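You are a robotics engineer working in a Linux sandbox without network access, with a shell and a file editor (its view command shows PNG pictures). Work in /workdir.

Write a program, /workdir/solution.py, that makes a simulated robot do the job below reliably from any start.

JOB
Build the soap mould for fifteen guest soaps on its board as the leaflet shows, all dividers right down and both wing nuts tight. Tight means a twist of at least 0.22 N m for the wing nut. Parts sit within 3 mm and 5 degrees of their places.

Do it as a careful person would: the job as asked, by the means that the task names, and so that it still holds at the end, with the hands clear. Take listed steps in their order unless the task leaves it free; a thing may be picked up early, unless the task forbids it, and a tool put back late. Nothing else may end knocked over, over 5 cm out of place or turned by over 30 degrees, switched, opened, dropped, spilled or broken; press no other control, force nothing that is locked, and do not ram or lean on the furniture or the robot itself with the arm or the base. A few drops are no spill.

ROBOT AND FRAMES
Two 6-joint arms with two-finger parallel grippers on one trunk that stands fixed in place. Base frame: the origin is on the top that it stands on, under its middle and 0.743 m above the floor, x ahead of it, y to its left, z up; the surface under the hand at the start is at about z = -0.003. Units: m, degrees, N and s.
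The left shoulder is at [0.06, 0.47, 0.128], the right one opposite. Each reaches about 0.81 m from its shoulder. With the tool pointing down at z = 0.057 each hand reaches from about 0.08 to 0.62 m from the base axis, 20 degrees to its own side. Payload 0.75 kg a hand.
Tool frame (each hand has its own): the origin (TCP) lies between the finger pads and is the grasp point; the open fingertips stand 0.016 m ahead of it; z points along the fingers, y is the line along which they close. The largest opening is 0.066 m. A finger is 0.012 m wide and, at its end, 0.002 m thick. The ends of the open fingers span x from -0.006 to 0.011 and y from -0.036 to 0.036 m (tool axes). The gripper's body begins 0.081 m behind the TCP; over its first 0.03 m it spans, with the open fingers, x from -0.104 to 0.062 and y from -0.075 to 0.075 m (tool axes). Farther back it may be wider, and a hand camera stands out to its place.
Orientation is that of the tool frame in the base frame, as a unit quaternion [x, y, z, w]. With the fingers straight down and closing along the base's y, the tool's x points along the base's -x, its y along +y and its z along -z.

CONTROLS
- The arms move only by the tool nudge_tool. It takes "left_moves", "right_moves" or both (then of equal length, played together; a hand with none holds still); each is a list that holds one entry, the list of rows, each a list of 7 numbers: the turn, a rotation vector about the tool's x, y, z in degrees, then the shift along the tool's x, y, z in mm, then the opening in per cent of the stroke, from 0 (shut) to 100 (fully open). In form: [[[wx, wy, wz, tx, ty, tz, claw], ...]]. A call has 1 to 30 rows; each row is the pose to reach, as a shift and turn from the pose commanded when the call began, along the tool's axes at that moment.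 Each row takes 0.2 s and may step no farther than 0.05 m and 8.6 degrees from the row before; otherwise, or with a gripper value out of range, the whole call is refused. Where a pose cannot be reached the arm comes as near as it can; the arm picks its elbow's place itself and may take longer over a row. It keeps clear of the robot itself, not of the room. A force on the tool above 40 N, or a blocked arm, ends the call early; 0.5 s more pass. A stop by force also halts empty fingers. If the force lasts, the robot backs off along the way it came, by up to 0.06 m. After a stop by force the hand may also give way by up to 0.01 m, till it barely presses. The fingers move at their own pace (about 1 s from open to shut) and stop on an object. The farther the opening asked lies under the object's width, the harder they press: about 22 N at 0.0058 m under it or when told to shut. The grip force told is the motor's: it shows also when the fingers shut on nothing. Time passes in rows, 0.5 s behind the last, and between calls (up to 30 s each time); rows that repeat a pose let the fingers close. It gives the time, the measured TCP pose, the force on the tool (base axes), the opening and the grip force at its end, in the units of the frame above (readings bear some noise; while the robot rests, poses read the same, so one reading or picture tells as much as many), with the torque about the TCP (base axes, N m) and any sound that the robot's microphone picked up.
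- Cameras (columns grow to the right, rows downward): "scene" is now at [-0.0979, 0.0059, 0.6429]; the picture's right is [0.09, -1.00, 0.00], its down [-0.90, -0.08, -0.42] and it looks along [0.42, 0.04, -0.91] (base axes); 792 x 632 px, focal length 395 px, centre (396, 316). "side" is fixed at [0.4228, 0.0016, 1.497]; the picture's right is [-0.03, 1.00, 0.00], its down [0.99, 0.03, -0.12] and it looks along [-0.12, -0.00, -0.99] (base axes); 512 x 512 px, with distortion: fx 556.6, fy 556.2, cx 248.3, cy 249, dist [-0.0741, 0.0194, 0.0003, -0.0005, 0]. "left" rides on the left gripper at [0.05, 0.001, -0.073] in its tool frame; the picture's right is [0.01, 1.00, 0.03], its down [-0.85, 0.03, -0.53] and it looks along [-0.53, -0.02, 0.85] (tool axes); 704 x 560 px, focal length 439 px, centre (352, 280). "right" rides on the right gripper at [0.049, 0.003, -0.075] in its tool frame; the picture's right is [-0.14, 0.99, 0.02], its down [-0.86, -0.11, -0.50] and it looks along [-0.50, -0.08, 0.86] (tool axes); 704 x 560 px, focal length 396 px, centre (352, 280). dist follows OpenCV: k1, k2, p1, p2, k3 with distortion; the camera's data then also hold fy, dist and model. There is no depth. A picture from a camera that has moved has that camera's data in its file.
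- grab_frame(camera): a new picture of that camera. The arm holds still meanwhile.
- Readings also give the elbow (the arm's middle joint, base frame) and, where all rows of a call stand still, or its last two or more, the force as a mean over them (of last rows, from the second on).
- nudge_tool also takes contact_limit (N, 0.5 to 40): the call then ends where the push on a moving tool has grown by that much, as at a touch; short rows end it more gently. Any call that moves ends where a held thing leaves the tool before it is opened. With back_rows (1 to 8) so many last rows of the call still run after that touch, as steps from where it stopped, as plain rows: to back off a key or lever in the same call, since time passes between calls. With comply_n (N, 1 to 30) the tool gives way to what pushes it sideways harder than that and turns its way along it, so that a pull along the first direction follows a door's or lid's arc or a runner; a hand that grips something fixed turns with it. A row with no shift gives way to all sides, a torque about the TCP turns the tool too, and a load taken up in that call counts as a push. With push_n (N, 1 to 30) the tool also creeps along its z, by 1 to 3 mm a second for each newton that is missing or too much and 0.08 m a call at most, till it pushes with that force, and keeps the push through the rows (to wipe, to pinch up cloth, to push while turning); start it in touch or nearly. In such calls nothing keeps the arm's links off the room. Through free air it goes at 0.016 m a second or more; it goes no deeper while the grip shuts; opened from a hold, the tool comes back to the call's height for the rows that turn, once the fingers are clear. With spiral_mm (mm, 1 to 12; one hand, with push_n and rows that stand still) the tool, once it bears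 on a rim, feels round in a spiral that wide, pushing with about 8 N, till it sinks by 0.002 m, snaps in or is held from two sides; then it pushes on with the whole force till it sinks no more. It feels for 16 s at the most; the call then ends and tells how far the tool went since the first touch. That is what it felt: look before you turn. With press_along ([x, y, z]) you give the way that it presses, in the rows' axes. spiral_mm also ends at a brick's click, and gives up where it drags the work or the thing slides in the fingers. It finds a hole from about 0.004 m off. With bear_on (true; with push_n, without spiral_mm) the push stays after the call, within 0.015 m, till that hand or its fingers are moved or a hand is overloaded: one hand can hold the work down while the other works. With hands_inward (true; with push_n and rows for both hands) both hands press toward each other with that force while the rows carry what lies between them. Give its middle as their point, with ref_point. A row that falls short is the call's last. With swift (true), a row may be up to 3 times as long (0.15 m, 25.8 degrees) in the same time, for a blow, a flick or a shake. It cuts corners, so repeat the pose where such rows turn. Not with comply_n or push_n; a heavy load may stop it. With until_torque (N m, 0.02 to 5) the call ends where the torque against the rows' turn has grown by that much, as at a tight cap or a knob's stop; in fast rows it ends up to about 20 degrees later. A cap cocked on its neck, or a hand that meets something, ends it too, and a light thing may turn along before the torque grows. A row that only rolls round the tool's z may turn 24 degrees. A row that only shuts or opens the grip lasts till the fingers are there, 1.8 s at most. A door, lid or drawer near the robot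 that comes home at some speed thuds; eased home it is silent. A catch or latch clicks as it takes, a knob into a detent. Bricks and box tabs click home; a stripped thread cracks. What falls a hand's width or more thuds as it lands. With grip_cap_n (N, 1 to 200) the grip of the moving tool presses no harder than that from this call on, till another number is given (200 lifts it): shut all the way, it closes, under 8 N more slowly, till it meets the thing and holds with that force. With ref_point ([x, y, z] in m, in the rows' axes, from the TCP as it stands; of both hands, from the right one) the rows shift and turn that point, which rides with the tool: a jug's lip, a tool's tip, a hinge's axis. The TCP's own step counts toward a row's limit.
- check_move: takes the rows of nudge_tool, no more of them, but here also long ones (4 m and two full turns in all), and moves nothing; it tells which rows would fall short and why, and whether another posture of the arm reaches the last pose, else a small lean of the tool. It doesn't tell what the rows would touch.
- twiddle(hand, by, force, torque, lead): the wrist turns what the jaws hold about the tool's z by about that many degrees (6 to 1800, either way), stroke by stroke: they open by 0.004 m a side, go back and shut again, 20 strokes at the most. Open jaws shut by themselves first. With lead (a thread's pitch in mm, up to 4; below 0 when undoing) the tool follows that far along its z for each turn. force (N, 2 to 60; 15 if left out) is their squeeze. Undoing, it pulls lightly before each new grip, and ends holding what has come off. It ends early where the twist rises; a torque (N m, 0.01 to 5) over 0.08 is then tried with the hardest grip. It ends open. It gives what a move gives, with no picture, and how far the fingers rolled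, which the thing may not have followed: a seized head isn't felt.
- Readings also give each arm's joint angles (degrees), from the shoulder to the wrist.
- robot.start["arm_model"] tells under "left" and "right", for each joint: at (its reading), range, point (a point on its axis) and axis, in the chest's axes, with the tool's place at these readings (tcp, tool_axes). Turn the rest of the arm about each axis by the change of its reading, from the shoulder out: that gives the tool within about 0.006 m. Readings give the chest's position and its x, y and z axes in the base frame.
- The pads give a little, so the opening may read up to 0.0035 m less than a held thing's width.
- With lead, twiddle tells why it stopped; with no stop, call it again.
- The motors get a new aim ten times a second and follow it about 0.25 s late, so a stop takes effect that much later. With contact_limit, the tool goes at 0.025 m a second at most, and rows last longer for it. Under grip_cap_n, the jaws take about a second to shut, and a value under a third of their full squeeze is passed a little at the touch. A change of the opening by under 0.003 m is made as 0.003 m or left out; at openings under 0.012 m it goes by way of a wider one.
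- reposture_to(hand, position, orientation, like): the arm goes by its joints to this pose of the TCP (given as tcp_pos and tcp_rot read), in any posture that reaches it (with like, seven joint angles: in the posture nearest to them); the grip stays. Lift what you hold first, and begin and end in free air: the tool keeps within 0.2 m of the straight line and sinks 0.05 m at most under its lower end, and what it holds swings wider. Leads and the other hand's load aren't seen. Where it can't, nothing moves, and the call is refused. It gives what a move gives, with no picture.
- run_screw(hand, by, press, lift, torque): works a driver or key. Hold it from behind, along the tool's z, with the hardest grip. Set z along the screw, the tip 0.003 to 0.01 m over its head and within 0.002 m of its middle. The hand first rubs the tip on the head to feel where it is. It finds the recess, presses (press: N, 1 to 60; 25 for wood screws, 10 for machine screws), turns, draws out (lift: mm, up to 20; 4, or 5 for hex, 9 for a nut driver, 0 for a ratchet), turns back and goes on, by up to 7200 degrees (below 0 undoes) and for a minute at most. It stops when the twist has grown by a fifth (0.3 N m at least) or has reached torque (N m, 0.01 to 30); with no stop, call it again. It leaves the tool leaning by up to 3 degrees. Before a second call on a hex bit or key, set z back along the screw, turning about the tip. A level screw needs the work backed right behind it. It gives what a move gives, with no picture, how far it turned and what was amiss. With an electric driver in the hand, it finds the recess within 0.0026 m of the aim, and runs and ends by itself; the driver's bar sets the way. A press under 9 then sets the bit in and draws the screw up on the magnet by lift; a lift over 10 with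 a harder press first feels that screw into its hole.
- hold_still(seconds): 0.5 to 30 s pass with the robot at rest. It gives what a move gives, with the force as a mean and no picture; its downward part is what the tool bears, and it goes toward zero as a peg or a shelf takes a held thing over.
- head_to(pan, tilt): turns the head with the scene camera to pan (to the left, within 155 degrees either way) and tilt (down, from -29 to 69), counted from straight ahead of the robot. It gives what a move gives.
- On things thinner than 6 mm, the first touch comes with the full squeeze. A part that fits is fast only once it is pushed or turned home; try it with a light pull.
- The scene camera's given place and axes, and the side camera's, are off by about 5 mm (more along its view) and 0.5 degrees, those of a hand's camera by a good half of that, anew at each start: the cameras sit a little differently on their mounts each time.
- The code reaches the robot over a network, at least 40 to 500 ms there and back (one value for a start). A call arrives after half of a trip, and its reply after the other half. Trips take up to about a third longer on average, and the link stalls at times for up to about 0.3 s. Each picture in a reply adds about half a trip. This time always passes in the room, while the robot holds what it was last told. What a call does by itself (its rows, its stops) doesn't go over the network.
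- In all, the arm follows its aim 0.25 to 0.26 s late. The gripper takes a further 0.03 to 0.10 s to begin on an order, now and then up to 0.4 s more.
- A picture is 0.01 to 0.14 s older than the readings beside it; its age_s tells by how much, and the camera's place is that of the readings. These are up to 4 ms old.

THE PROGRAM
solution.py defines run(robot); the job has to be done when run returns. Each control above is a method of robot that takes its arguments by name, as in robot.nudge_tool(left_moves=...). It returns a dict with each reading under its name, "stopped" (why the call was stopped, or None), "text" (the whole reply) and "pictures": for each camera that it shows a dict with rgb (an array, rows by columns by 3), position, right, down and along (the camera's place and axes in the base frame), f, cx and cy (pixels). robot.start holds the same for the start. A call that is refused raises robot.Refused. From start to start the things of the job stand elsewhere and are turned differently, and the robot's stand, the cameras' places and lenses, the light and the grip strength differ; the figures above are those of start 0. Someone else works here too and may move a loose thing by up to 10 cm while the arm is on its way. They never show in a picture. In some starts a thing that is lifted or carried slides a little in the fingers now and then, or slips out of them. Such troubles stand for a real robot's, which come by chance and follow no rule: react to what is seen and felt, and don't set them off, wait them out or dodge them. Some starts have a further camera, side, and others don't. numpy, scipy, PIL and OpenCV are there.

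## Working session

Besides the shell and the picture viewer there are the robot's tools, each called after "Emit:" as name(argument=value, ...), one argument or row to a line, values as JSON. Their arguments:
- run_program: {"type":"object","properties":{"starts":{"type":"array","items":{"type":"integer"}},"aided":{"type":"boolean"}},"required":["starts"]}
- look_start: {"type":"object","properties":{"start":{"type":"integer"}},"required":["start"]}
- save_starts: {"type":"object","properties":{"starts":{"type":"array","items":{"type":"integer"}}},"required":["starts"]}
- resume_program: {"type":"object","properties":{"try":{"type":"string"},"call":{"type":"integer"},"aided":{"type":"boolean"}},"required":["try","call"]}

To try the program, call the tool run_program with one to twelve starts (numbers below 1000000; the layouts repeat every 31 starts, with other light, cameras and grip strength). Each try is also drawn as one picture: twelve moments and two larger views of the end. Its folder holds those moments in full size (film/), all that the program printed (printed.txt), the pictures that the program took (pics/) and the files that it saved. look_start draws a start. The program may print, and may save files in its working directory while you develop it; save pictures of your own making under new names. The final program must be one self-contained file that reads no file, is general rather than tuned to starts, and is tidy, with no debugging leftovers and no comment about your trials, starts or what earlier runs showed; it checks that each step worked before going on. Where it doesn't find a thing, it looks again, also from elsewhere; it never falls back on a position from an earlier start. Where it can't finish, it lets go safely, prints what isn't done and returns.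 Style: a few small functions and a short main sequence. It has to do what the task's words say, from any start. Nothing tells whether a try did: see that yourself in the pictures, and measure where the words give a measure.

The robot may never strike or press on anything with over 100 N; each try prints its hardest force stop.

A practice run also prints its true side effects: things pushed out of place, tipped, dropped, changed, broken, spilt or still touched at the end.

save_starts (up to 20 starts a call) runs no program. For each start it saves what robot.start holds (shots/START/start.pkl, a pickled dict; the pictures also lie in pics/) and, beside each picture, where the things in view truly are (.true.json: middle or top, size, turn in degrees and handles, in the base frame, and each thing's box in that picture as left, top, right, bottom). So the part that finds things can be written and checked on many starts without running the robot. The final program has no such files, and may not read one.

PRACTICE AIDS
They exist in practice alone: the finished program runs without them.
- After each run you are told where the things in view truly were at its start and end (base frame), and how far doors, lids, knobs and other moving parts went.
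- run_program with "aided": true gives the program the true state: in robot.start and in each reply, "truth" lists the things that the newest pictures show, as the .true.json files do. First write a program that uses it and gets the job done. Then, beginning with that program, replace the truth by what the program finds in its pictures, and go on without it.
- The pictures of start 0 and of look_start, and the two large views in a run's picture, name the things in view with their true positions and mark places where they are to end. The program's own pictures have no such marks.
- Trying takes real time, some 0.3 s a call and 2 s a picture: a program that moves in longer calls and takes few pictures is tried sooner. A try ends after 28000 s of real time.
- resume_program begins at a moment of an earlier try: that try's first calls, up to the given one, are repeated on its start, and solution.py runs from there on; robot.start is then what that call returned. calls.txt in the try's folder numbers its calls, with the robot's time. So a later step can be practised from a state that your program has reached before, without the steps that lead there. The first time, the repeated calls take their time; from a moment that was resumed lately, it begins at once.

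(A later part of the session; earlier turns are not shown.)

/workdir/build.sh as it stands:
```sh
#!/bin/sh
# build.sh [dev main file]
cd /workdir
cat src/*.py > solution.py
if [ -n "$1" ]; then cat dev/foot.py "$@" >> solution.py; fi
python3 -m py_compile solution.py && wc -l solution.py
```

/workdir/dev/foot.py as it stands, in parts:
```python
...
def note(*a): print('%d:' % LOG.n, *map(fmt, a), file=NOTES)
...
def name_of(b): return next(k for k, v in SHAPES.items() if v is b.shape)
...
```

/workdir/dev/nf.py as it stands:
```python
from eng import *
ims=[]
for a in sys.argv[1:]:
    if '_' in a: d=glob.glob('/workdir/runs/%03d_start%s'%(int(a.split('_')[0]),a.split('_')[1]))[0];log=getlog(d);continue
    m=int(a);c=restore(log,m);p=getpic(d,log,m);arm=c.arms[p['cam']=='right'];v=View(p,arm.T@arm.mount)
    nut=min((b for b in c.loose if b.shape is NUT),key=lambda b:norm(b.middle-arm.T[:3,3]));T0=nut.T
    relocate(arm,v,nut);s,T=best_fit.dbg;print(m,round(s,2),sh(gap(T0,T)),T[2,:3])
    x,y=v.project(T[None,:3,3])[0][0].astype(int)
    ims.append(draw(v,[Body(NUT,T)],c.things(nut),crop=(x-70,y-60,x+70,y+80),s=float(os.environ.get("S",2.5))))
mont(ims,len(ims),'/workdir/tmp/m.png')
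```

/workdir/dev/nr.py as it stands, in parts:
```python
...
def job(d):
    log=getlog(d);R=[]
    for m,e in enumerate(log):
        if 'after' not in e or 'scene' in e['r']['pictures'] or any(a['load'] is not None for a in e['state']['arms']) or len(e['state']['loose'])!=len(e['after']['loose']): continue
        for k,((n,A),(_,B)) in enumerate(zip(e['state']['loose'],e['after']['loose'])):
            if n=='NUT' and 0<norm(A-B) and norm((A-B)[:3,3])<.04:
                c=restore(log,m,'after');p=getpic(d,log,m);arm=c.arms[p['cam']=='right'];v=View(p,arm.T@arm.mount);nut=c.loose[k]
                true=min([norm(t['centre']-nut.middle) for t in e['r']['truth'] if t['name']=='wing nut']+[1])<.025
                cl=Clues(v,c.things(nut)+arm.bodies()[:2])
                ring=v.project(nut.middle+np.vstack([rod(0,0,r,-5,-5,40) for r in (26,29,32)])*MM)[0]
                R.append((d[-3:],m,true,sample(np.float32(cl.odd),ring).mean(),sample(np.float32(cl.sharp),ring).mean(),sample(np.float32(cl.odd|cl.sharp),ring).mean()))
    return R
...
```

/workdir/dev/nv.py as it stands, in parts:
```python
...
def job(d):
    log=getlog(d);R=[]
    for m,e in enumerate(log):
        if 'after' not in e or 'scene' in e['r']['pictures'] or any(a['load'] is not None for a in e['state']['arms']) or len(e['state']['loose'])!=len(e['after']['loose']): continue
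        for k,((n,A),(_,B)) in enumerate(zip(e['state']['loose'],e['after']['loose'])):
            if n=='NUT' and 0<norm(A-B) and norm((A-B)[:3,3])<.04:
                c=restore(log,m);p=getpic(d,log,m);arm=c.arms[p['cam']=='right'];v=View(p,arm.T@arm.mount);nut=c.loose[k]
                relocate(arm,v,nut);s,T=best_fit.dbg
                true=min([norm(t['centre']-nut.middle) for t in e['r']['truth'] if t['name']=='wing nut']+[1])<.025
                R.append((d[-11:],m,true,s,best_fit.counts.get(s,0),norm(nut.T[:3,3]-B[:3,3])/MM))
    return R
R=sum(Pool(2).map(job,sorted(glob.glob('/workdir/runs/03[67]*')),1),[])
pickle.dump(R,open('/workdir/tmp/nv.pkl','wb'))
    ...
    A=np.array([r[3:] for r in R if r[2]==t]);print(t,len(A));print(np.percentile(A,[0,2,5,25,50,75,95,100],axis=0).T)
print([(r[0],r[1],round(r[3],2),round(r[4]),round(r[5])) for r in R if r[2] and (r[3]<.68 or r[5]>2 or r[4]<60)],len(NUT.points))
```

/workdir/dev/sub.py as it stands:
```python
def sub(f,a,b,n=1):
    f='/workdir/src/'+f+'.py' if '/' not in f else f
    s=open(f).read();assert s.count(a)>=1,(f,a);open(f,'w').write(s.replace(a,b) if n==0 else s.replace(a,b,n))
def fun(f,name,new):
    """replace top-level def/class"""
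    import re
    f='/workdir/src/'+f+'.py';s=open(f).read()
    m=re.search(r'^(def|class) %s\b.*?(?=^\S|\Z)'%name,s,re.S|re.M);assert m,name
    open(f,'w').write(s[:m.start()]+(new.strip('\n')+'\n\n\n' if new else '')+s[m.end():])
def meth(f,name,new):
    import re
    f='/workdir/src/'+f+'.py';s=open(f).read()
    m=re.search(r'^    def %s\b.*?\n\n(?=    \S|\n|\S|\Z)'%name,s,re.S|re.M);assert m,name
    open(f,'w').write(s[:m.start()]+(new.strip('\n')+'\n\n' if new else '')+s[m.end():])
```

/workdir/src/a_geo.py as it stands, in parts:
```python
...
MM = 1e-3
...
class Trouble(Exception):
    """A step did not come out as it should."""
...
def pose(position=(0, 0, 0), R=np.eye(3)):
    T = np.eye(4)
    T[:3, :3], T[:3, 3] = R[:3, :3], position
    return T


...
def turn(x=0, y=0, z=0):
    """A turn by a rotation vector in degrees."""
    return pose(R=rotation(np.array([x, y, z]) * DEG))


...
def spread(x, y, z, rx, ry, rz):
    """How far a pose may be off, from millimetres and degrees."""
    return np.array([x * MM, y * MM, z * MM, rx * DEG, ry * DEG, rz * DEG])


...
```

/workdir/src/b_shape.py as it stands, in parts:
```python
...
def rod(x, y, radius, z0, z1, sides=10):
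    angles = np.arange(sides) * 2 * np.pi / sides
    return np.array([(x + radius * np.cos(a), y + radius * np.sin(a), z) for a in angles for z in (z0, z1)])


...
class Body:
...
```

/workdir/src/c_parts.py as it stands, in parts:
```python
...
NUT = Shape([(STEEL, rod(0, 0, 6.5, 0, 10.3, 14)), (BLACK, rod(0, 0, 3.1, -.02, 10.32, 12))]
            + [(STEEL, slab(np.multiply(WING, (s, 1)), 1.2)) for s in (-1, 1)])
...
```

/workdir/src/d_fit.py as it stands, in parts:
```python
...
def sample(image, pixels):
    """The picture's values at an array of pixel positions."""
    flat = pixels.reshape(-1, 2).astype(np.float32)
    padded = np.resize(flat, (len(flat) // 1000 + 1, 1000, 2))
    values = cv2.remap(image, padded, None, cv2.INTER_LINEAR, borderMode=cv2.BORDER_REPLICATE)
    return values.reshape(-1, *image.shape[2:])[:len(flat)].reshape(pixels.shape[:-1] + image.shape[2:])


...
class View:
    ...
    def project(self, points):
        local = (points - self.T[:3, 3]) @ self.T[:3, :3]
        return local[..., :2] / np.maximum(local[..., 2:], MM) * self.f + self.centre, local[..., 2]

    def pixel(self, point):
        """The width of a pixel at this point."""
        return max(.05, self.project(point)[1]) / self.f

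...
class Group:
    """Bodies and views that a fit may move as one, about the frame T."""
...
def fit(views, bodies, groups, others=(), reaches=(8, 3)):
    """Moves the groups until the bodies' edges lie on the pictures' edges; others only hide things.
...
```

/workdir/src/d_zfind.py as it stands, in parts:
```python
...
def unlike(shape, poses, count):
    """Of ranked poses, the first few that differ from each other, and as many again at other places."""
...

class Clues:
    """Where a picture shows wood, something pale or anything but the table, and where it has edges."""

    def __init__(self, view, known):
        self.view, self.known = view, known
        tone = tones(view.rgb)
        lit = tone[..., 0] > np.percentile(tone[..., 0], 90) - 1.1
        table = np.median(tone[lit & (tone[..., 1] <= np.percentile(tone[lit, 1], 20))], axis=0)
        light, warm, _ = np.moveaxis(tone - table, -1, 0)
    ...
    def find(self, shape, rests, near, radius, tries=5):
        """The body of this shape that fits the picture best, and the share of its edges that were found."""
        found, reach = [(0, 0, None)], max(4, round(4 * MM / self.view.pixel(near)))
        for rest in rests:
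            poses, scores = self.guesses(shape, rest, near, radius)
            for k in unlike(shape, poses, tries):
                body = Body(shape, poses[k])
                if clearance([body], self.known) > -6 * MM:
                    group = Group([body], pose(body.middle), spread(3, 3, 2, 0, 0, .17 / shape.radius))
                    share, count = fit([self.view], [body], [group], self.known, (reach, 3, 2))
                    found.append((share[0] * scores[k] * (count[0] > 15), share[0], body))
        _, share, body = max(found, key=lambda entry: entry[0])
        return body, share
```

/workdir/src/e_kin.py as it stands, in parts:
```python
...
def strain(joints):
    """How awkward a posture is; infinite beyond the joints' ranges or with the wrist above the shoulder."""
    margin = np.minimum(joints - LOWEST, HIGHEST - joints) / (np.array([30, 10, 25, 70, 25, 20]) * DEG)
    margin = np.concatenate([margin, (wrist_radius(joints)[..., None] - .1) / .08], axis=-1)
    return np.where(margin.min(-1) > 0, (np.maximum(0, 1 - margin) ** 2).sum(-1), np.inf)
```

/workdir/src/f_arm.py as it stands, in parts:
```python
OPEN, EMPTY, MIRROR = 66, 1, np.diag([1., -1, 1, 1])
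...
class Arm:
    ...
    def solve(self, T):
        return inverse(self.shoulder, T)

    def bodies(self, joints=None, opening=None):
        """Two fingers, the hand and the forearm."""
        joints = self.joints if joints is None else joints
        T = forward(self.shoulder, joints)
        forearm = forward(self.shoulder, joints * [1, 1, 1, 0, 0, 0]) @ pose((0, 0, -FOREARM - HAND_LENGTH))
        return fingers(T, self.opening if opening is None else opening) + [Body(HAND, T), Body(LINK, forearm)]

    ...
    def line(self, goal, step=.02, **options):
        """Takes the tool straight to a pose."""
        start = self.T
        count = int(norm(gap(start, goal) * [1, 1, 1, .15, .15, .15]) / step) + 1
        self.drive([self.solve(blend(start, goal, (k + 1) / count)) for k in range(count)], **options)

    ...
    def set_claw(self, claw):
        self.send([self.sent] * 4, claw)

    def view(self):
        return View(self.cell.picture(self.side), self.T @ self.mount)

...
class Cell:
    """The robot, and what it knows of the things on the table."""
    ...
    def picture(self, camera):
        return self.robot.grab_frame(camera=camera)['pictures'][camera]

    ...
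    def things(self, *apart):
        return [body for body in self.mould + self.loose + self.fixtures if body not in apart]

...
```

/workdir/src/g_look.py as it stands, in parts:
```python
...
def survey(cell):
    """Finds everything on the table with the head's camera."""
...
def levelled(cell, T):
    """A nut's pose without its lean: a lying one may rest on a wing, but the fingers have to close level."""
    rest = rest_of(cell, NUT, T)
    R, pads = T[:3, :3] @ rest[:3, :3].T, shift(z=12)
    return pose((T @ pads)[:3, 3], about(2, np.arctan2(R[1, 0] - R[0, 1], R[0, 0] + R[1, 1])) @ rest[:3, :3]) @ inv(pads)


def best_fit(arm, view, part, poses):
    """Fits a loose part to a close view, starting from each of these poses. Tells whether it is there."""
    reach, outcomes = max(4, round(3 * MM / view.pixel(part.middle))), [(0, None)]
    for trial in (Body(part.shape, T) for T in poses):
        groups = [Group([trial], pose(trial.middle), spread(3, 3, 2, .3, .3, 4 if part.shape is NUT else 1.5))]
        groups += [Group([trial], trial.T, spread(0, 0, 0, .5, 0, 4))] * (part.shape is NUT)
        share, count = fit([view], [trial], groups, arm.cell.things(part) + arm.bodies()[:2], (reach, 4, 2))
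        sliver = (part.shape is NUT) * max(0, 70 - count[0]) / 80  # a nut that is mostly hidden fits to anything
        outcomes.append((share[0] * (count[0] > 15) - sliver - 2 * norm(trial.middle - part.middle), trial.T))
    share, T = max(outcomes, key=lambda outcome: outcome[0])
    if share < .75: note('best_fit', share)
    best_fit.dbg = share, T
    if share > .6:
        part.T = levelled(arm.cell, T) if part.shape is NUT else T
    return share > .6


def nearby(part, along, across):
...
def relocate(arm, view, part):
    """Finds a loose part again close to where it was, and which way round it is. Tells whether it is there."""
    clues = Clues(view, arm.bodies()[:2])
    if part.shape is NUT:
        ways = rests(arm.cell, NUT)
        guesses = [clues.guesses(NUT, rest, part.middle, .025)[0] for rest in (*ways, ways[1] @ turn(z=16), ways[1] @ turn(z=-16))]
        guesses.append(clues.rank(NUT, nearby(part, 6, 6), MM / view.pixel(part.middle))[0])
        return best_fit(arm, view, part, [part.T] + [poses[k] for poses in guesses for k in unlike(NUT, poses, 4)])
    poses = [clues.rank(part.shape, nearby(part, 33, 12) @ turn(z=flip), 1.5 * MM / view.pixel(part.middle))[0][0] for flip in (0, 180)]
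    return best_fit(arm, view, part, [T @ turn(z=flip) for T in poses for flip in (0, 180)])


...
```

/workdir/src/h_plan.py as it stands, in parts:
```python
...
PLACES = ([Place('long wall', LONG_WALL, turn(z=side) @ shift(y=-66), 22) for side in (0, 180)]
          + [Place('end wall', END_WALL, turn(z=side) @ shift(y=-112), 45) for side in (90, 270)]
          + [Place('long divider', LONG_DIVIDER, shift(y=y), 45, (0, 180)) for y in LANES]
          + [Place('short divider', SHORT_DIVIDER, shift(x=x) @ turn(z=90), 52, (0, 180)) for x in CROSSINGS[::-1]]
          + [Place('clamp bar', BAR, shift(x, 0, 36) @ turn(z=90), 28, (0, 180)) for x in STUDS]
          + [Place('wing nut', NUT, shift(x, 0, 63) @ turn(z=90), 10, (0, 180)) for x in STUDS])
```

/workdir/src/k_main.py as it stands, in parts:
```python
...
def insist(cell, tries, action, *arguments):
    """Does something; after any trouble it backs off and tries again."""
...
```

View /workdir/tmp/m.png

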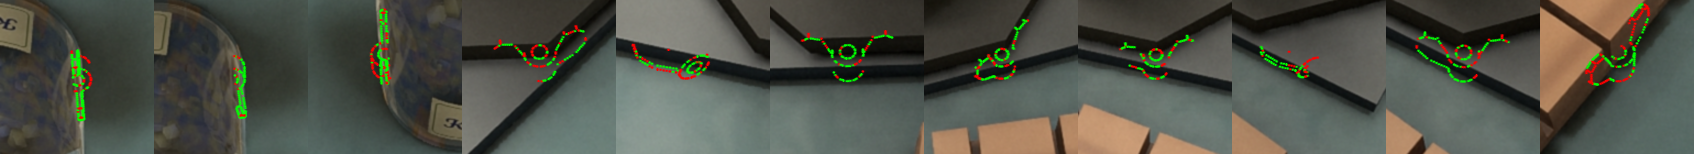

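```bash
cd /workdir/dev; python3 - <<'E'
from sub import *
fun('g_look','best_fit','''
def best_fit(arm, view, part, poses):
    """Fits a loose part to a close view, starting from each of these poses. Tells whether it is there."""
    reach, outcomes, nut = max(4, round(3 * MM / view.pixel(part.middle))), [(0, part.T)], part.shape is NUT
    for trial in (Body(part.shape, T) for T in poses):
        groups = [Group([trial], pose(trial.middle), spread(3, 3, 2, .3, .3, 4 if nut else 1.5))]
        groups += [Group([trial], trial.T, spread(0, 0, 0, .5, 0, 4))] * nut
        share, count = fit([view], [trial], groups, screens(part.shape, arm.cell.things(part)) + arm.bodies()[:2], (reach, 4, 2))
        outcomes.append((share[0] * (count[0] > (60 if nut else 15)) - 2 * norm(trial.middle - part.middle), trial.T))
    share, T = max(outcomes, key=lambda outcome: outcome[0])
    if share < .75: note('best_fit', share)
    best_fit.dbg = share, T
    found = share > (.5 if nut else .6)  # a nut's sides may mirror the table
    if found:
        part.T = levelled(arm.cell, T) if nut else T
    return found
''')
sub('d_zfind',"[group], self.known, (reach, 3, 2))","[group], screens(shape, self.known), (reach, 3, 2))")
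sub('d_zfind',"class Clues:",'''def screens(shape, things):
    """The things that may hide some of a shape in a fit. A nut has to show whole, as a sliver of it fits to anything."""
    return [] if shape is NUT else things


class Clues:''')
E
S=1.1 python3 nf.py 38_74 1486 1501 1538 1555 1558 1581 1622 1964 40_102 1268 1510 1514 37_54 3005 3017 3021 3040 3059 3076 4582 4612 4634 4730 4838 | cut -c1-10 | tr '\n' ' '; python3 nf.py 37_45 1819 37_48 2596 36_39 865 873 888| cut -c1-10 | tr '\n' ' '; sed -i "s/best_fit.counts.get(s,0)/99/; s#runs/03\[67\]\*#runs/0[34][08]*#; s/r\[3\]<.68/r[3]<.62/" nv.py; (python3 nv.py > ../tmp/nv.txt 2>&1 &)
```

```text
1486 0.37  1501 0.52  1538 0.47  1555 0.57  1558 0.37  1581 0.29  1622 0.65  1964 0.58  1268 0.55  1510 0.5 [ 1514 0.51  3005 0.62  3017 0.68  3021 0.69  3040 0.53  3059 0.4 [ 3076 0.54  4582 0.68  4612 0.63  4634 0.4 [ 4730 0.54  4838 0.4 [ 1819 0.98  2596 0.95  865 0.96 [ 873 0.92 [ 888 0.97 [ 
```

```bash
cd /workdir/dev; sed -i 's/cl=Clues(v,c.things(nut)+arm.bodies()\[:2\])/cl=Clues(v,arm.bodies()[:2])/; s/sample(np.float32(cl.odd|cl.sharp),ring).mean()/sample(np.float32(grown(cl.sharp,4)),ring).mean()/' nr.py; python3 nr.py
```

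```text
True 542
[[0.   0.   0.   0.   0.01 0.22 0.32 0.37]
 [0.   0.   0.   0.   0.   0.04 0.05 0.09]
 [0.   0.   0.   0.   0.03 0.13 0.17 0.28]]
False 22
[[0.18 0.18 0.59 0.63 0.65 0.68 0.69 0.69]
 [0.02 0.03 0.07 0.09 0.13 0.18 0.19 0.19]
 [0.09 0.13 0.2  0.27 0.33 0.36 0.38 0.39]]
[('t54', 3017, 0.34), ('t54', 3076, 0.35), ('t54', 3088, 0.28), ('t54', 3140, 0.17), ('t54', 4557, 0.22), ('t54', 4582, 0.31), ('t54', 4612, 0.35), ('t54', 4634, 0.39), ('t54', 4698, 0.09), ('t54', 4701, 0.3), ('t54', 4730, 0.37), ('t54', 4798, 0.21), ('t54', 4813, 0.31), ('t54', 4838, 0.26), ('t54', 4841, 0.25), ('t74', 1555, 0.2), ('t74', 1581, 0.22), ('t74', 1622, 0.29), ('t74', 1964, 0.33), ('102', 1268, 0.18), ('102', 1510, 0.13), ('102', 1514, 0.16)]
[('t35', 966, 0.28), ('t74', 901, 0.22), ('t93', 1024, 0.21), ('t94', 1119, 0.2), ('t95', 986, 0.2)]
```

```bash
cd /workdir/dev; pkill -f nv.py; python3 - <<'E'
from sub import *
sub('g_look',"def best_fit(arm, view, part, poses):","def best_fit(arm, view, part, poses, least=.6):")
sub('g_look',"""    found = share > (.5 if nut else .6)  # a nut's sides may mirror the table
    if found:
        part.T = levelled(arm.cell, T) if nut else T
    return found
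""","""    if share > least:
        part.T = levelled(arm.cell, T) if nut else T
    return share > least
""")
sub('g_look',"if share < .75: note('best_fit', share)\n    best_fit.dbg = share, T","if share < least + .15: note('best_fit', share, least)\n    best_fit.dbg = share - least, T")
sub('g_look',"""        return best_fit(arm, view, part, [part.T] + [poses[k] for poses in guesses for k in unlike(NUT, poses, 4)])
""","""        clutter = sample(np.float32(clues.odd | clues.sharp), view.project(part.middle + rod(0, 0, 36, -5, 10, 40) * MM)[0]).mean()
        least = .48 + min(.3, .7 * clutter)  # on the bare table, whose colour its sides may mirror, half the outline will do
        return best_fit(arm, view, part, [part.T] + [poses[k] for poses in guesses for k in unlike(NUT, poses, 4)], least)
""")
E
S=1.1 python3 nf.py 38_74 1486 1501 1538 1555 1558 1581 1622 1964 40_102 1268 1510 1514 37_54 3005 3017 3021 3040 3059 3076 4582 4612 4634 4730 4838 | cut -c1-10 | tr '\n' ' ';  sed -i "s/r\[3\]<.62/r[3]<.1/" nv.py; timeout 3000 python3 nv.py
```

```text
1486 -0.41 1501 -0.26 1538 -0.28 1555 -0.21 1558 -0.41 1581 -0.49 1622 -0.13 1964 -0.2  1268 -0.02 1510 -0.06 1514 -0.08 3005 -0.16 3017 -0.06 3021 -0.09 3040 -0.25 3059 -0.38 3076 -0.24 4582 -0.1  4612 -0.15 4634 -0.38 4730 -0.24 4838 -0.38 
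Still running in the background as job /tmp/bash_jobs.1000/137abd4a85f0 (pid 11070).
```

```bash
tail -n +2 /tmp/bash_jobs.1000/137abd4a85f0/stdout | sed 's/np.float64//g; s/_start/_/g' | cut -c1-1200
```

```text
[[ 0.04  0.14  0.17  0.29  0.36  0.44  0.5   0.52]
 [99.   99.   99.   99.   99.   99.   99.   99.  ]
 [ 0.    0.    0.    0.    0.    0.    0.53  2.17]]
False 7
[[-0.49 -0.45 -0.41 -0.21 -0.13 -0.07 -0.04 -0.02]
 [99.   99.   99.   99.   99.   99.   99.   99.  ]
 [ 1.37  1.52  1.75  4.29  7.67  8.2   8.85  8.94]]
[('030_31', 681, (0.21), 99, 2), ('030_31', 931, (0.08), 99, 0), ('038_77', 1084, (0.04), 99, 0), ('040_95', 1324, (0.21), 99, 2), ('040_99', 1197, (0.1), 99, 0)] 520
```

```bash
cd /workdir; cat > dev/md.py <<'E'
_pick = pick_up
DROP = [0]
def pick_up(part, step, lift=True):
    _pick(part, step, lift)
    if DROP[0] and lift:
        DROP[0] -= 1; arm = step.arm
        if part.shape is not NUT:
            M = part.T @ pose(part.shape.middle)
            T = M @ turn(x=np.random.choice([-18, 18])) @ inv(M) @ arm.T
            if np.isfinite(strain(arm.solve(T))): arm.line(T)
        arm.load = None; arm.set_claw(OPEN); note('DROPPED', name_of(part))
        raise Trouble('dropped')
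def main(robot):
    del PLACES[4:10]
    cell = Cell(robot)
    insist(cell, 2, withdraw, cell)
    survey(cell)
    for arm in cell.arms:
        insist(cell, 3, calibrate, arm)
    for place in PLACES:
        DROP[0] = 1
        insist(cell, 7, fetch, cell, place)
        cell.setbacks = 0
        cell.picture('scene'); note('DONE', place.name)
E
./build.sh dev/md.py
```

```text
1798 solution.py
```

Emit:
run_program(
  starts=[0,1,3,5,7,25],
  aided=true,
)

```text
start 0: the program ran to its end; ended at 1735 s after 1049 calls; force stops 0; side effects: mould bar0 is still touched; picture: runs/041_start0/film.png
truly, at the start (base frame, m): long wall middle [0.265, 0.217, 0.019], turned -2.0 degrees; end wall middle [0.42, 0.001, 0.019], turned 78.0 degrees; long wall middle [0.339, 0.278, 0.019], turned 10.0 degrees; end wall middle [0.413, -0.164, 0.019], turned 31.0 degrees; long divider middle [0.316, -0.226, 0.027], turned 1.0 degrees; long divider middle [0.316, -0.262, 0.027], turned 1.0 degrees; short divider middle [0.317, -0.298, 0.027], turned 1.0 degrees; short divider middle [0.318, -0.334, 0.027], turned 1.0 degrees; short divider middle [0.318, -0.37, 0.027], turned 1.0 degrees; short divider middle [0.319, -0.406, 0.027], turned 1.0 degrees; clamp bar middle [0.364, 0.357, 0.007], turned 95.0 degrees; clamp bar middle [0.308, 0.469, 0.007], turned 76.0 degrees; wing nut middle [0.111, 0.342, 0.003], turned -139.0 degrees; wing nut middle [0.186, 0.316, 0.003], turned 96.0 degrees; leaflet middle [0.618, 0.03, 0.129], turned -85.0 degrees; cornflower jar middle [0.603, -0.378, 0.053], turned -115.0 degrees
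truly, at the end (base frame, m): long wall middle [0.221, -0.003, 0.035], turned 91.0 degrees; end wall middle [0.288, -0.114, 0.035], turned 1.0 degrees; long wall middle [0.352, 0.0, 0.035], turned -89.0 degrees; end wall middle [0.285, 0.11, 0.035], turned 1.0 degrees; long divider middle [0.316, -0.226, 0.027], turned 1.0 degrees; long divider middle [0.316, -0.262, 0.027], turned 1.0 degrees; short divider middle [0.317, -0.298, 0.027], turned 1.0 degrees; short divider middle [0.318, -0.334, 0.027], turned 1.0 degrees; short divider middle [0.318, -0.37, 0.027], turned 1.0 degrees; short divider middle [0.319, -0.406, 0.027], turned 1.0 degrees; clamp bar middle [0.362, 0.369, 0.009], turned -85.0 degrees; clamp bar middle [0.289, -0.128, 0.059], turned -88.0 degrees; wing nut middle [0.111, 0.342, 0.003], turned -139.0 degrees; wing nut middle [0.186, 0.316, 0.003], turned 96.0 degrees; cornflower jar middle [0.603, -0.378, 0.053], turned -115.0 degrees; leaflet middle [0.618, 0.03, 0.129], turned -85.0 degrees
<run_path>.Trouble: the fingers did not close on the part 11.2

start 1: the program ran to its end; ended at 2816 s after 793 calls; force stops 0; side effects: none; picture: runs/041_start1/film.png
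truly, at the start (base frame, m): long wall middle [0.363, 0.206, 0.022], turned -9.0 degrees; end wall middle [0.431, 0.107, 0.022], turned 129.0 degrees; long wall middle [0.336, 0.272, 0.022], turned -176.0 degrees; end wall middle [0.484, -0.03, 0.022], turned -99.0 degrees; long divider middle [0.314, -0.236, 0.03], turned -2.0 degrees; long divider middle [0.312, -0.272, 0.03], turned -2.0 degrees; short divider middle [0.311, -0.308, 0.03], turned -2.0 degrees; short divider middle [0.31, -0.344, 0.03], turned -2.0 degrees; short divider middle [0.309, -0.38, 0.03], turned -2.0 degrees; short divider middle [0.308, -0.416, 0.03], turned -2.0 degrees; clamp bar middle [0.499, 0.406, 0.01], turned 80.0 degrees; clamp bar middle [0.273, 0.462, 0.01], turned -30.0 degrees; wing nut middle [0.193, 0.125, 0.006], turned 89.0 degrees; wing nut middle [0.052, 0.26, 0.006], turned 64.0 degrees; leaflet middle [0.643, -0.032, 0.132], turned -91.0 degrees; cornflower jar middle [0.652, -0.413, 0.056], turned -31.0 degrees
truly, at the end (base frame, m): long wall middle [0.357, 0.166, 0.016], turned -4.0 degrees; end wall middle [0.44, 0.068, 0.006], turned 115.0 degrees; long wall middle [0.363, -0.013, 0.038], turned -92.0 degrees; end wall middle [0.484, -0.03, 0.022], turned -99.0 degrees; long divider middle [0.314, -0.236, 0.03], turned -2.0 degrees; long divider middle [0.312, -0.272, 0.03], turned -2.0 degrees; short divider middle [0.311, -0.308, 0.03], turned -2.0 degrees; short divider middle [0.31, -0.344, 0.03], turned -2.0 degrees; short divider middle [0.309, -0.38, 0.03], turned -2.0 degrees; short divider middle [0.308, -0.416, 0.03], turned -2.0 degrees; clamp bar middle [0.499, 0.406, 0.01], turned 80.0 degrees; clamp bar middle [0.273, 0.462, 0.01],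 turned -30.0 degrees; wing nut middle [0.193, 0.125, 0.006], turned 89.0 degrees; wing nut middle [0.052, 0.26, 0.006], turned 64.0 degrees
<run_path>.Trouble: no long wall is to be found

start 3: the program ran to its end; ended at 1651 s after 1269 calls; force stops 0; side effects: mould bar0 is still touched; picture: runs/041_start3/film.png
truly, at the start (base frame, m): long wall middle [0.307, 0.252, 0.02], turned 9.0 degrees; end wall middle [0.134, -0.065, 0.02], turned -68.0 degrees; long wall middle [0.225, 0.29, 0.02], turned 12.0 degrees; end wall middle [0.413, 0.208, 0.02], turned -164.0 degrees; long divider middle [0.327, -0.21, 0.028], turned 9.0 degrees; long divider middle [0.333, -0.246, 0.028], turned 9.0 degrees; short divider middle [0.338, -0.281, 0.028], turned 9.0 degrees; short divider middle [0.344, -0.317, 0.028], turned 9.0 degrees; short divider middle [0.35, -0.352, 0.028], turned 9.0 degrees; short divider middle [0.355, -0.388, 0.028], turned 9.0 degrees; clamp bar middle [0.38, 0.385, 0.008], turned 115.0 degrees; clamp bar middle [0.322, 0.464, 0.008], turned -45.0 degrees; wing nut middle [0.163, 0.347, 0.008], turned -104.0 degrees; wing nut middle [0.041, 0.267, 0.005], turned -173.0 degrees; leaflet middle [0.574, -0.029, 0.131], turned -68.0 degrees
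truly, at the end (base frame, m): long wall middle [0.202, -0.003, 0.036], turned 99.0 degrees; end wall middle [0.249, 0.119, 0.036], turned 9.0 degrees; long wall middle [0.332, 0.019, 0.036], turned -81.0 degrees; end wall middle [0.284, -0.102, 0.036], turned -171.0 degrees; long divider middle [0.327, -0.21, 0.028], turned 9.0 degrees; long divider middle [0.333, -0.246, 0.028], turned 9.0 degrees; short divider middle [0.338, -0.281, 0.028], turned 9.0 degrees; short divider middle [0.344, -0.317, 0.028], turned 9.0 degrees; short divider middle [0.35, -0.352, 0.028], turned 9.0 degrees; short divider middle [0.355, -0.388, 0.028], turned 9.0 degrees; clamp bar middle [0.378, 0.415, 0.01], turned 141.0 degrees; clamp bar middle [0.287, -0.117, 0.06], turned -80.0 degrees; wing nut middle [0.163, 0.347, 0.008], turned -104.0 degrees; wing nut middle [0.041, 0.267, 0.005], turned -173.0 degrees
<run_path>.Trouble: the fingers did not close on the part 11.2

start 5: the program ran to its end; ended at 2273 s after 1805 calls; force stops 0; side effects: none; picture: runs/041_start5/film.png
truly, at the start (base frame, m): long wall middle [0.317, 0.139, 0.016], turned 9.0 degrees; end wall middle [0.421, -0.042, 0.016], turned 95.0 degrees; long wall middle [0.347, 0.193, 0.016], turned 11.0 degrees; end wall middle [0.464, -0.18, 0.016], turned 139.0 degrees; long divider middle [0.33, -0.301, 0.023], turned 8.0 degrees; long divider middle [0.335, -0.337, 0.023], turned 8.0 degrees; short divider middle [0.34, -0.372, 0.023], turned 8.0 degrees; short divider middle [0.345, -0.408, 0.023], turned 8.0 degrees; short divider middle [0.354, -0.441, 0.023], turned 8.0 degrees; short divider middle [0.355, -0.479, 0.023], turned 8.0 degrees; clamp bar middle [0.406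, 0.248, 0.004], turned -81.0 degrees; clamp bar middle [0.299, 0.403, 0.004], turned -141.0 degrees; wing nut middle [0.086, 0.054, 0.0], turned 170.0 degrees; wing nut middle [0.245, 0.25, 0.0], turned -127.0 degrees
truly, at the end (base frame, m): long wall middle [0.208, -0.091, 0.032], turned 98.0 degrees; end wall middle [0.29, -0.193, 0.032], turned 8.0 degrees; long wall middle [0.339, -0.073, 0.032], turned -82.0 degrees; end wall middle [0.257, 0.029, 0.032], turned 8.0 degrees; long divider middle [0.33, -0.301, 0.023], turned 8.0 degrees; long divider middle [0.335, -0.337, 0.023], turned 8.0 degrees; short divider middle [0.34, -0.372, 0.023], turned 8.0 degrees; short divider middle [0.345, -0.408, 0.023], turned 8.0 degrees; short divider middle [0.354, -0.441, 0.023], turned 8.0 degrees; short divider middle [0.355, -0.479, 0.023], turned 8.0 degrees; clamp bar middle [0.256, 0.043, 0.056], turned 98.0 degrees; clamp bar middle [0.292, -0.208, 0.056], turned 98.0 degrees; wing nut middle [0.256, 0.044, 0.083], turned -171.0 degrees; wing nut middle [0.291, -0.208, 0.083], turned 8.0 degrees; leaflet middle [0.605, -0.036, 0.126], turned -82.0 degrees

start 7: the program ran to its end; ended at 3235 s after 1020 calls; force stops 0; side effects: none; picture: runs/041_start7/film.png
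truly, at the start (base frame, m): long wall middle [0.461, 0.114, 0.014], turned 83.0 degrees; end wall middle [0.534, 0.208, 0.014], turned -86.0 degrees; long wall middle [0.272, 0.335, 0.014], turned 0.0 degrees; end wall middle [0.439, -0.144, 0.014], turned -2.0 degrees; long divider middle [0.324, -0.183, 0.021], turned -5.0 degrees; long divider middle [0.321, -0.219, 0.021], turned -5.0 degrees; short divider middle [0.319, -0.255, 0.021], turned -5.0 degrees; short divider middle [0.316, -0.291, 0.021], turned -5.0 degrees; short divider middle [0.313, -0.327, 0.021], turned -5.0 degrees; short divider middle [0.31, -0.363, 0.021], turned -5.0 degrees; clamp bar middle [0.465, 0.372, 0.002], turned -96.0 degrees; clamp bar middle [0.42, 0.495, 0.002], turned 83.0 degrees; wing nut middle [0.313, 0.246, -0.002], turned 117.0 degrees; wing nut middle [0.294, 0.389, -0.002], turned -117.0 degrees; cornflower jar middle [0.61, -0.411, 0.048], turned -65.0 degrees; leaflet middle [0.654, 0.051, 0.124], turned -95.0 degrees
truly, at the end (base frame, m): long wall middle [0.251, 0.049, 0.03], turned 86.0 degrees; end wall middle [0.563, 0.211, 0.01], turned -95.0 degrees; long wall middle [0.383, 0.038, 0.03], turned -95.0 degrees; end wall middle [0.325, 0.155, 0.03], turned -5.0 degrees; long divider middle [0.324, -0.183, 0.021], turned -5.0 degrees; long divider middle [0.321, -0.219, 0.021], turned -5.0 degrees; short divider middle [0.319, -0.255, 0.021], turned -5.0 degrees; short divider middle [0.316, -0.291, 0.021], turned -5.0 degrees; short divider middle [0.313, -0.327, 0.021], turned -5.0 degrees; short divider middle [0.31, -0.363, 0.021], turned -5.0 degrees; clamp bar middle [0.465, 0.372, 0.002], turned -96.0 degrees; clamp bar middle [0.42, 0.495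, 0.002], turned 83.0 degrees; wing nut middle [0.313, 0.246, -0.002], turned 117.0 degrees; wing nut middle [0.294, 0.389, -0.002], turned -117.0 degrees
<run_path>.Trouble: no end wall is to be found

start 25: the program ran to its end; ended at 4373 s after 1125 calls; force stops 0; side effects: none; picture: runs/041_start25/film.png
truly, at the start (base frame, m): long wall middle [0.382, 0.203, 0.015], turned -1.0 degrees; end wall middle [0.5, 0.102, 0.015], turned 82.0 degrees; long wall middle [0.361, 0.252, 0.015], turned -4.0 degrees; end wall middle [0.446, -0.17, 0.015], turned -60.0 degrees; long divider middle [0.313, -0.238, 0.022], turned -2.0 degrees; long divider middle [0.312, -0.274, 0.022], turned -2.0 degrees; short divider middle [0.311, -0.31, 0.022], turned -2.0 degrees; short divider middle [0.31, -0.346, 0.022], turned -2.0 degrees; short divider middle [0.309, -0.382, 0.022], turned -2.0 degrees; short divider middle [0.308, -0.418, 0.022], turned -2.0 degrees; clamp bar middle [0.376, 0.307, 0.003], turned -104.0 degrees; clamp bar middle [0.346, 0.435, 0.003], turned 97.0 degrees; wing nut middle [0.235, 0.335, -0.001], turned -75.0 degrees; wing nut middle [0.441, 0.354, -0.001], turned 22.0 degrees; leaflet middle [0.627, -0.139, 0.125], turned -90.0 degrees
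truly, at the end (base frame, m): long wall middle [0.386, 0.231, 0.009], turned -4.0 degrees; end wall middle [0.5, 0.102, 0.015], turned 82.0 degrees; long wall middle [0.363, 0.28, 0.011], turned -4.0 degrees; end wall middle [0.446, -0.17, 0.015], turned -60.0 degrees; long divider middle [0.313, -0.238, 0.022], turned -2.0 degrees; long divider middle [0.312, -0.274, 0.022], turned -2.0 degrees; short divider middle [0.311, -0.31, 0.022], turned -2.0 degrees; short divider middle [0.31, -0.346, 0.022], turned -2.0 degrees; short divider middle [0.309, -0.382, 0.022], turned -2.0 degrees; short divider middle [0.308, -0.418, 0.022], turned -2.0 degrees; clamp bar middle [0.376, 0.318, 0.003], turned -96.0 degrees; clamp bar middle [0.346, 0.435, 0.003], turned 97.0 degrees; wing nut middle [0.235, 0.335, -0.001], turned -75.0 degrees; wing nut middle [0.441, 0.354, -0.001], turned 22.0 degrees; cornflower jar middle [0.634, -0.413, 0.049], turned -47.0 degrees
<run_path>.Trouble: no long wall is to be found
```

```bash
cd /workdir; wc -l src/*.py; cat build.sh; cat dev/m0.py; cat dev/md.py
```

```text
   85 src/a_geo.py
  126 src/b_shape.py
   36 src/c_parts.py
  143 src/d_fit.py
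  146 src/d_zfind.py
   47 src/e_kin.py
  240 src/f_arm.py
  245 src/g_look.py
  123 src/h_plan.py
  253 src/i_move.py
  156 src/j_nuts.py
  109 src/k_main.py
 1709 total
#!/bin/sh
# build.sh [dev main file]
cd /workdir
cat src/*.py > solution.py
if [ -n "$1" ]; then cat dev/foot.py "$@" >> solution.py; fi
python3 -m py_compile solution.py && wc -l solution.py

_pick = pick_up
DROP = [0]
def pick_up(part, step, lift=True):
    _pick(part, step, lift)
    if DROP[0] and lift:
        DROP[0] -= 1; arm = step.arm
        if part.shape is not NUT:
            M = part.T @ pose(part.shape.middle)
            T = M @ turn(x=np.random.choice([-18, 18])) @ inv(M) @ arm.T
            if np.isfinite(strain(arm.solve(T))): arm.line(T)
        arm.load = None; arm.set_claw(OPEN); note('DROPPED', name_of(part))
        raise Trouble('dropped')
def main(robot):
    del PLACES[4:10]
    cell = Cell(robot)
    insist(cell, 2, withdraw, cell)
    survey(cell)
    for arm in cell.arms:
        insist(cell, 3, calibrate, arm)
    for place in PLACES:
        DROP[0] = 1
        insist(cell, 7, fetch, cell, place)
        cell.setbacks = 0
        cell.picture('scene'); note('DONE', place.name)
```

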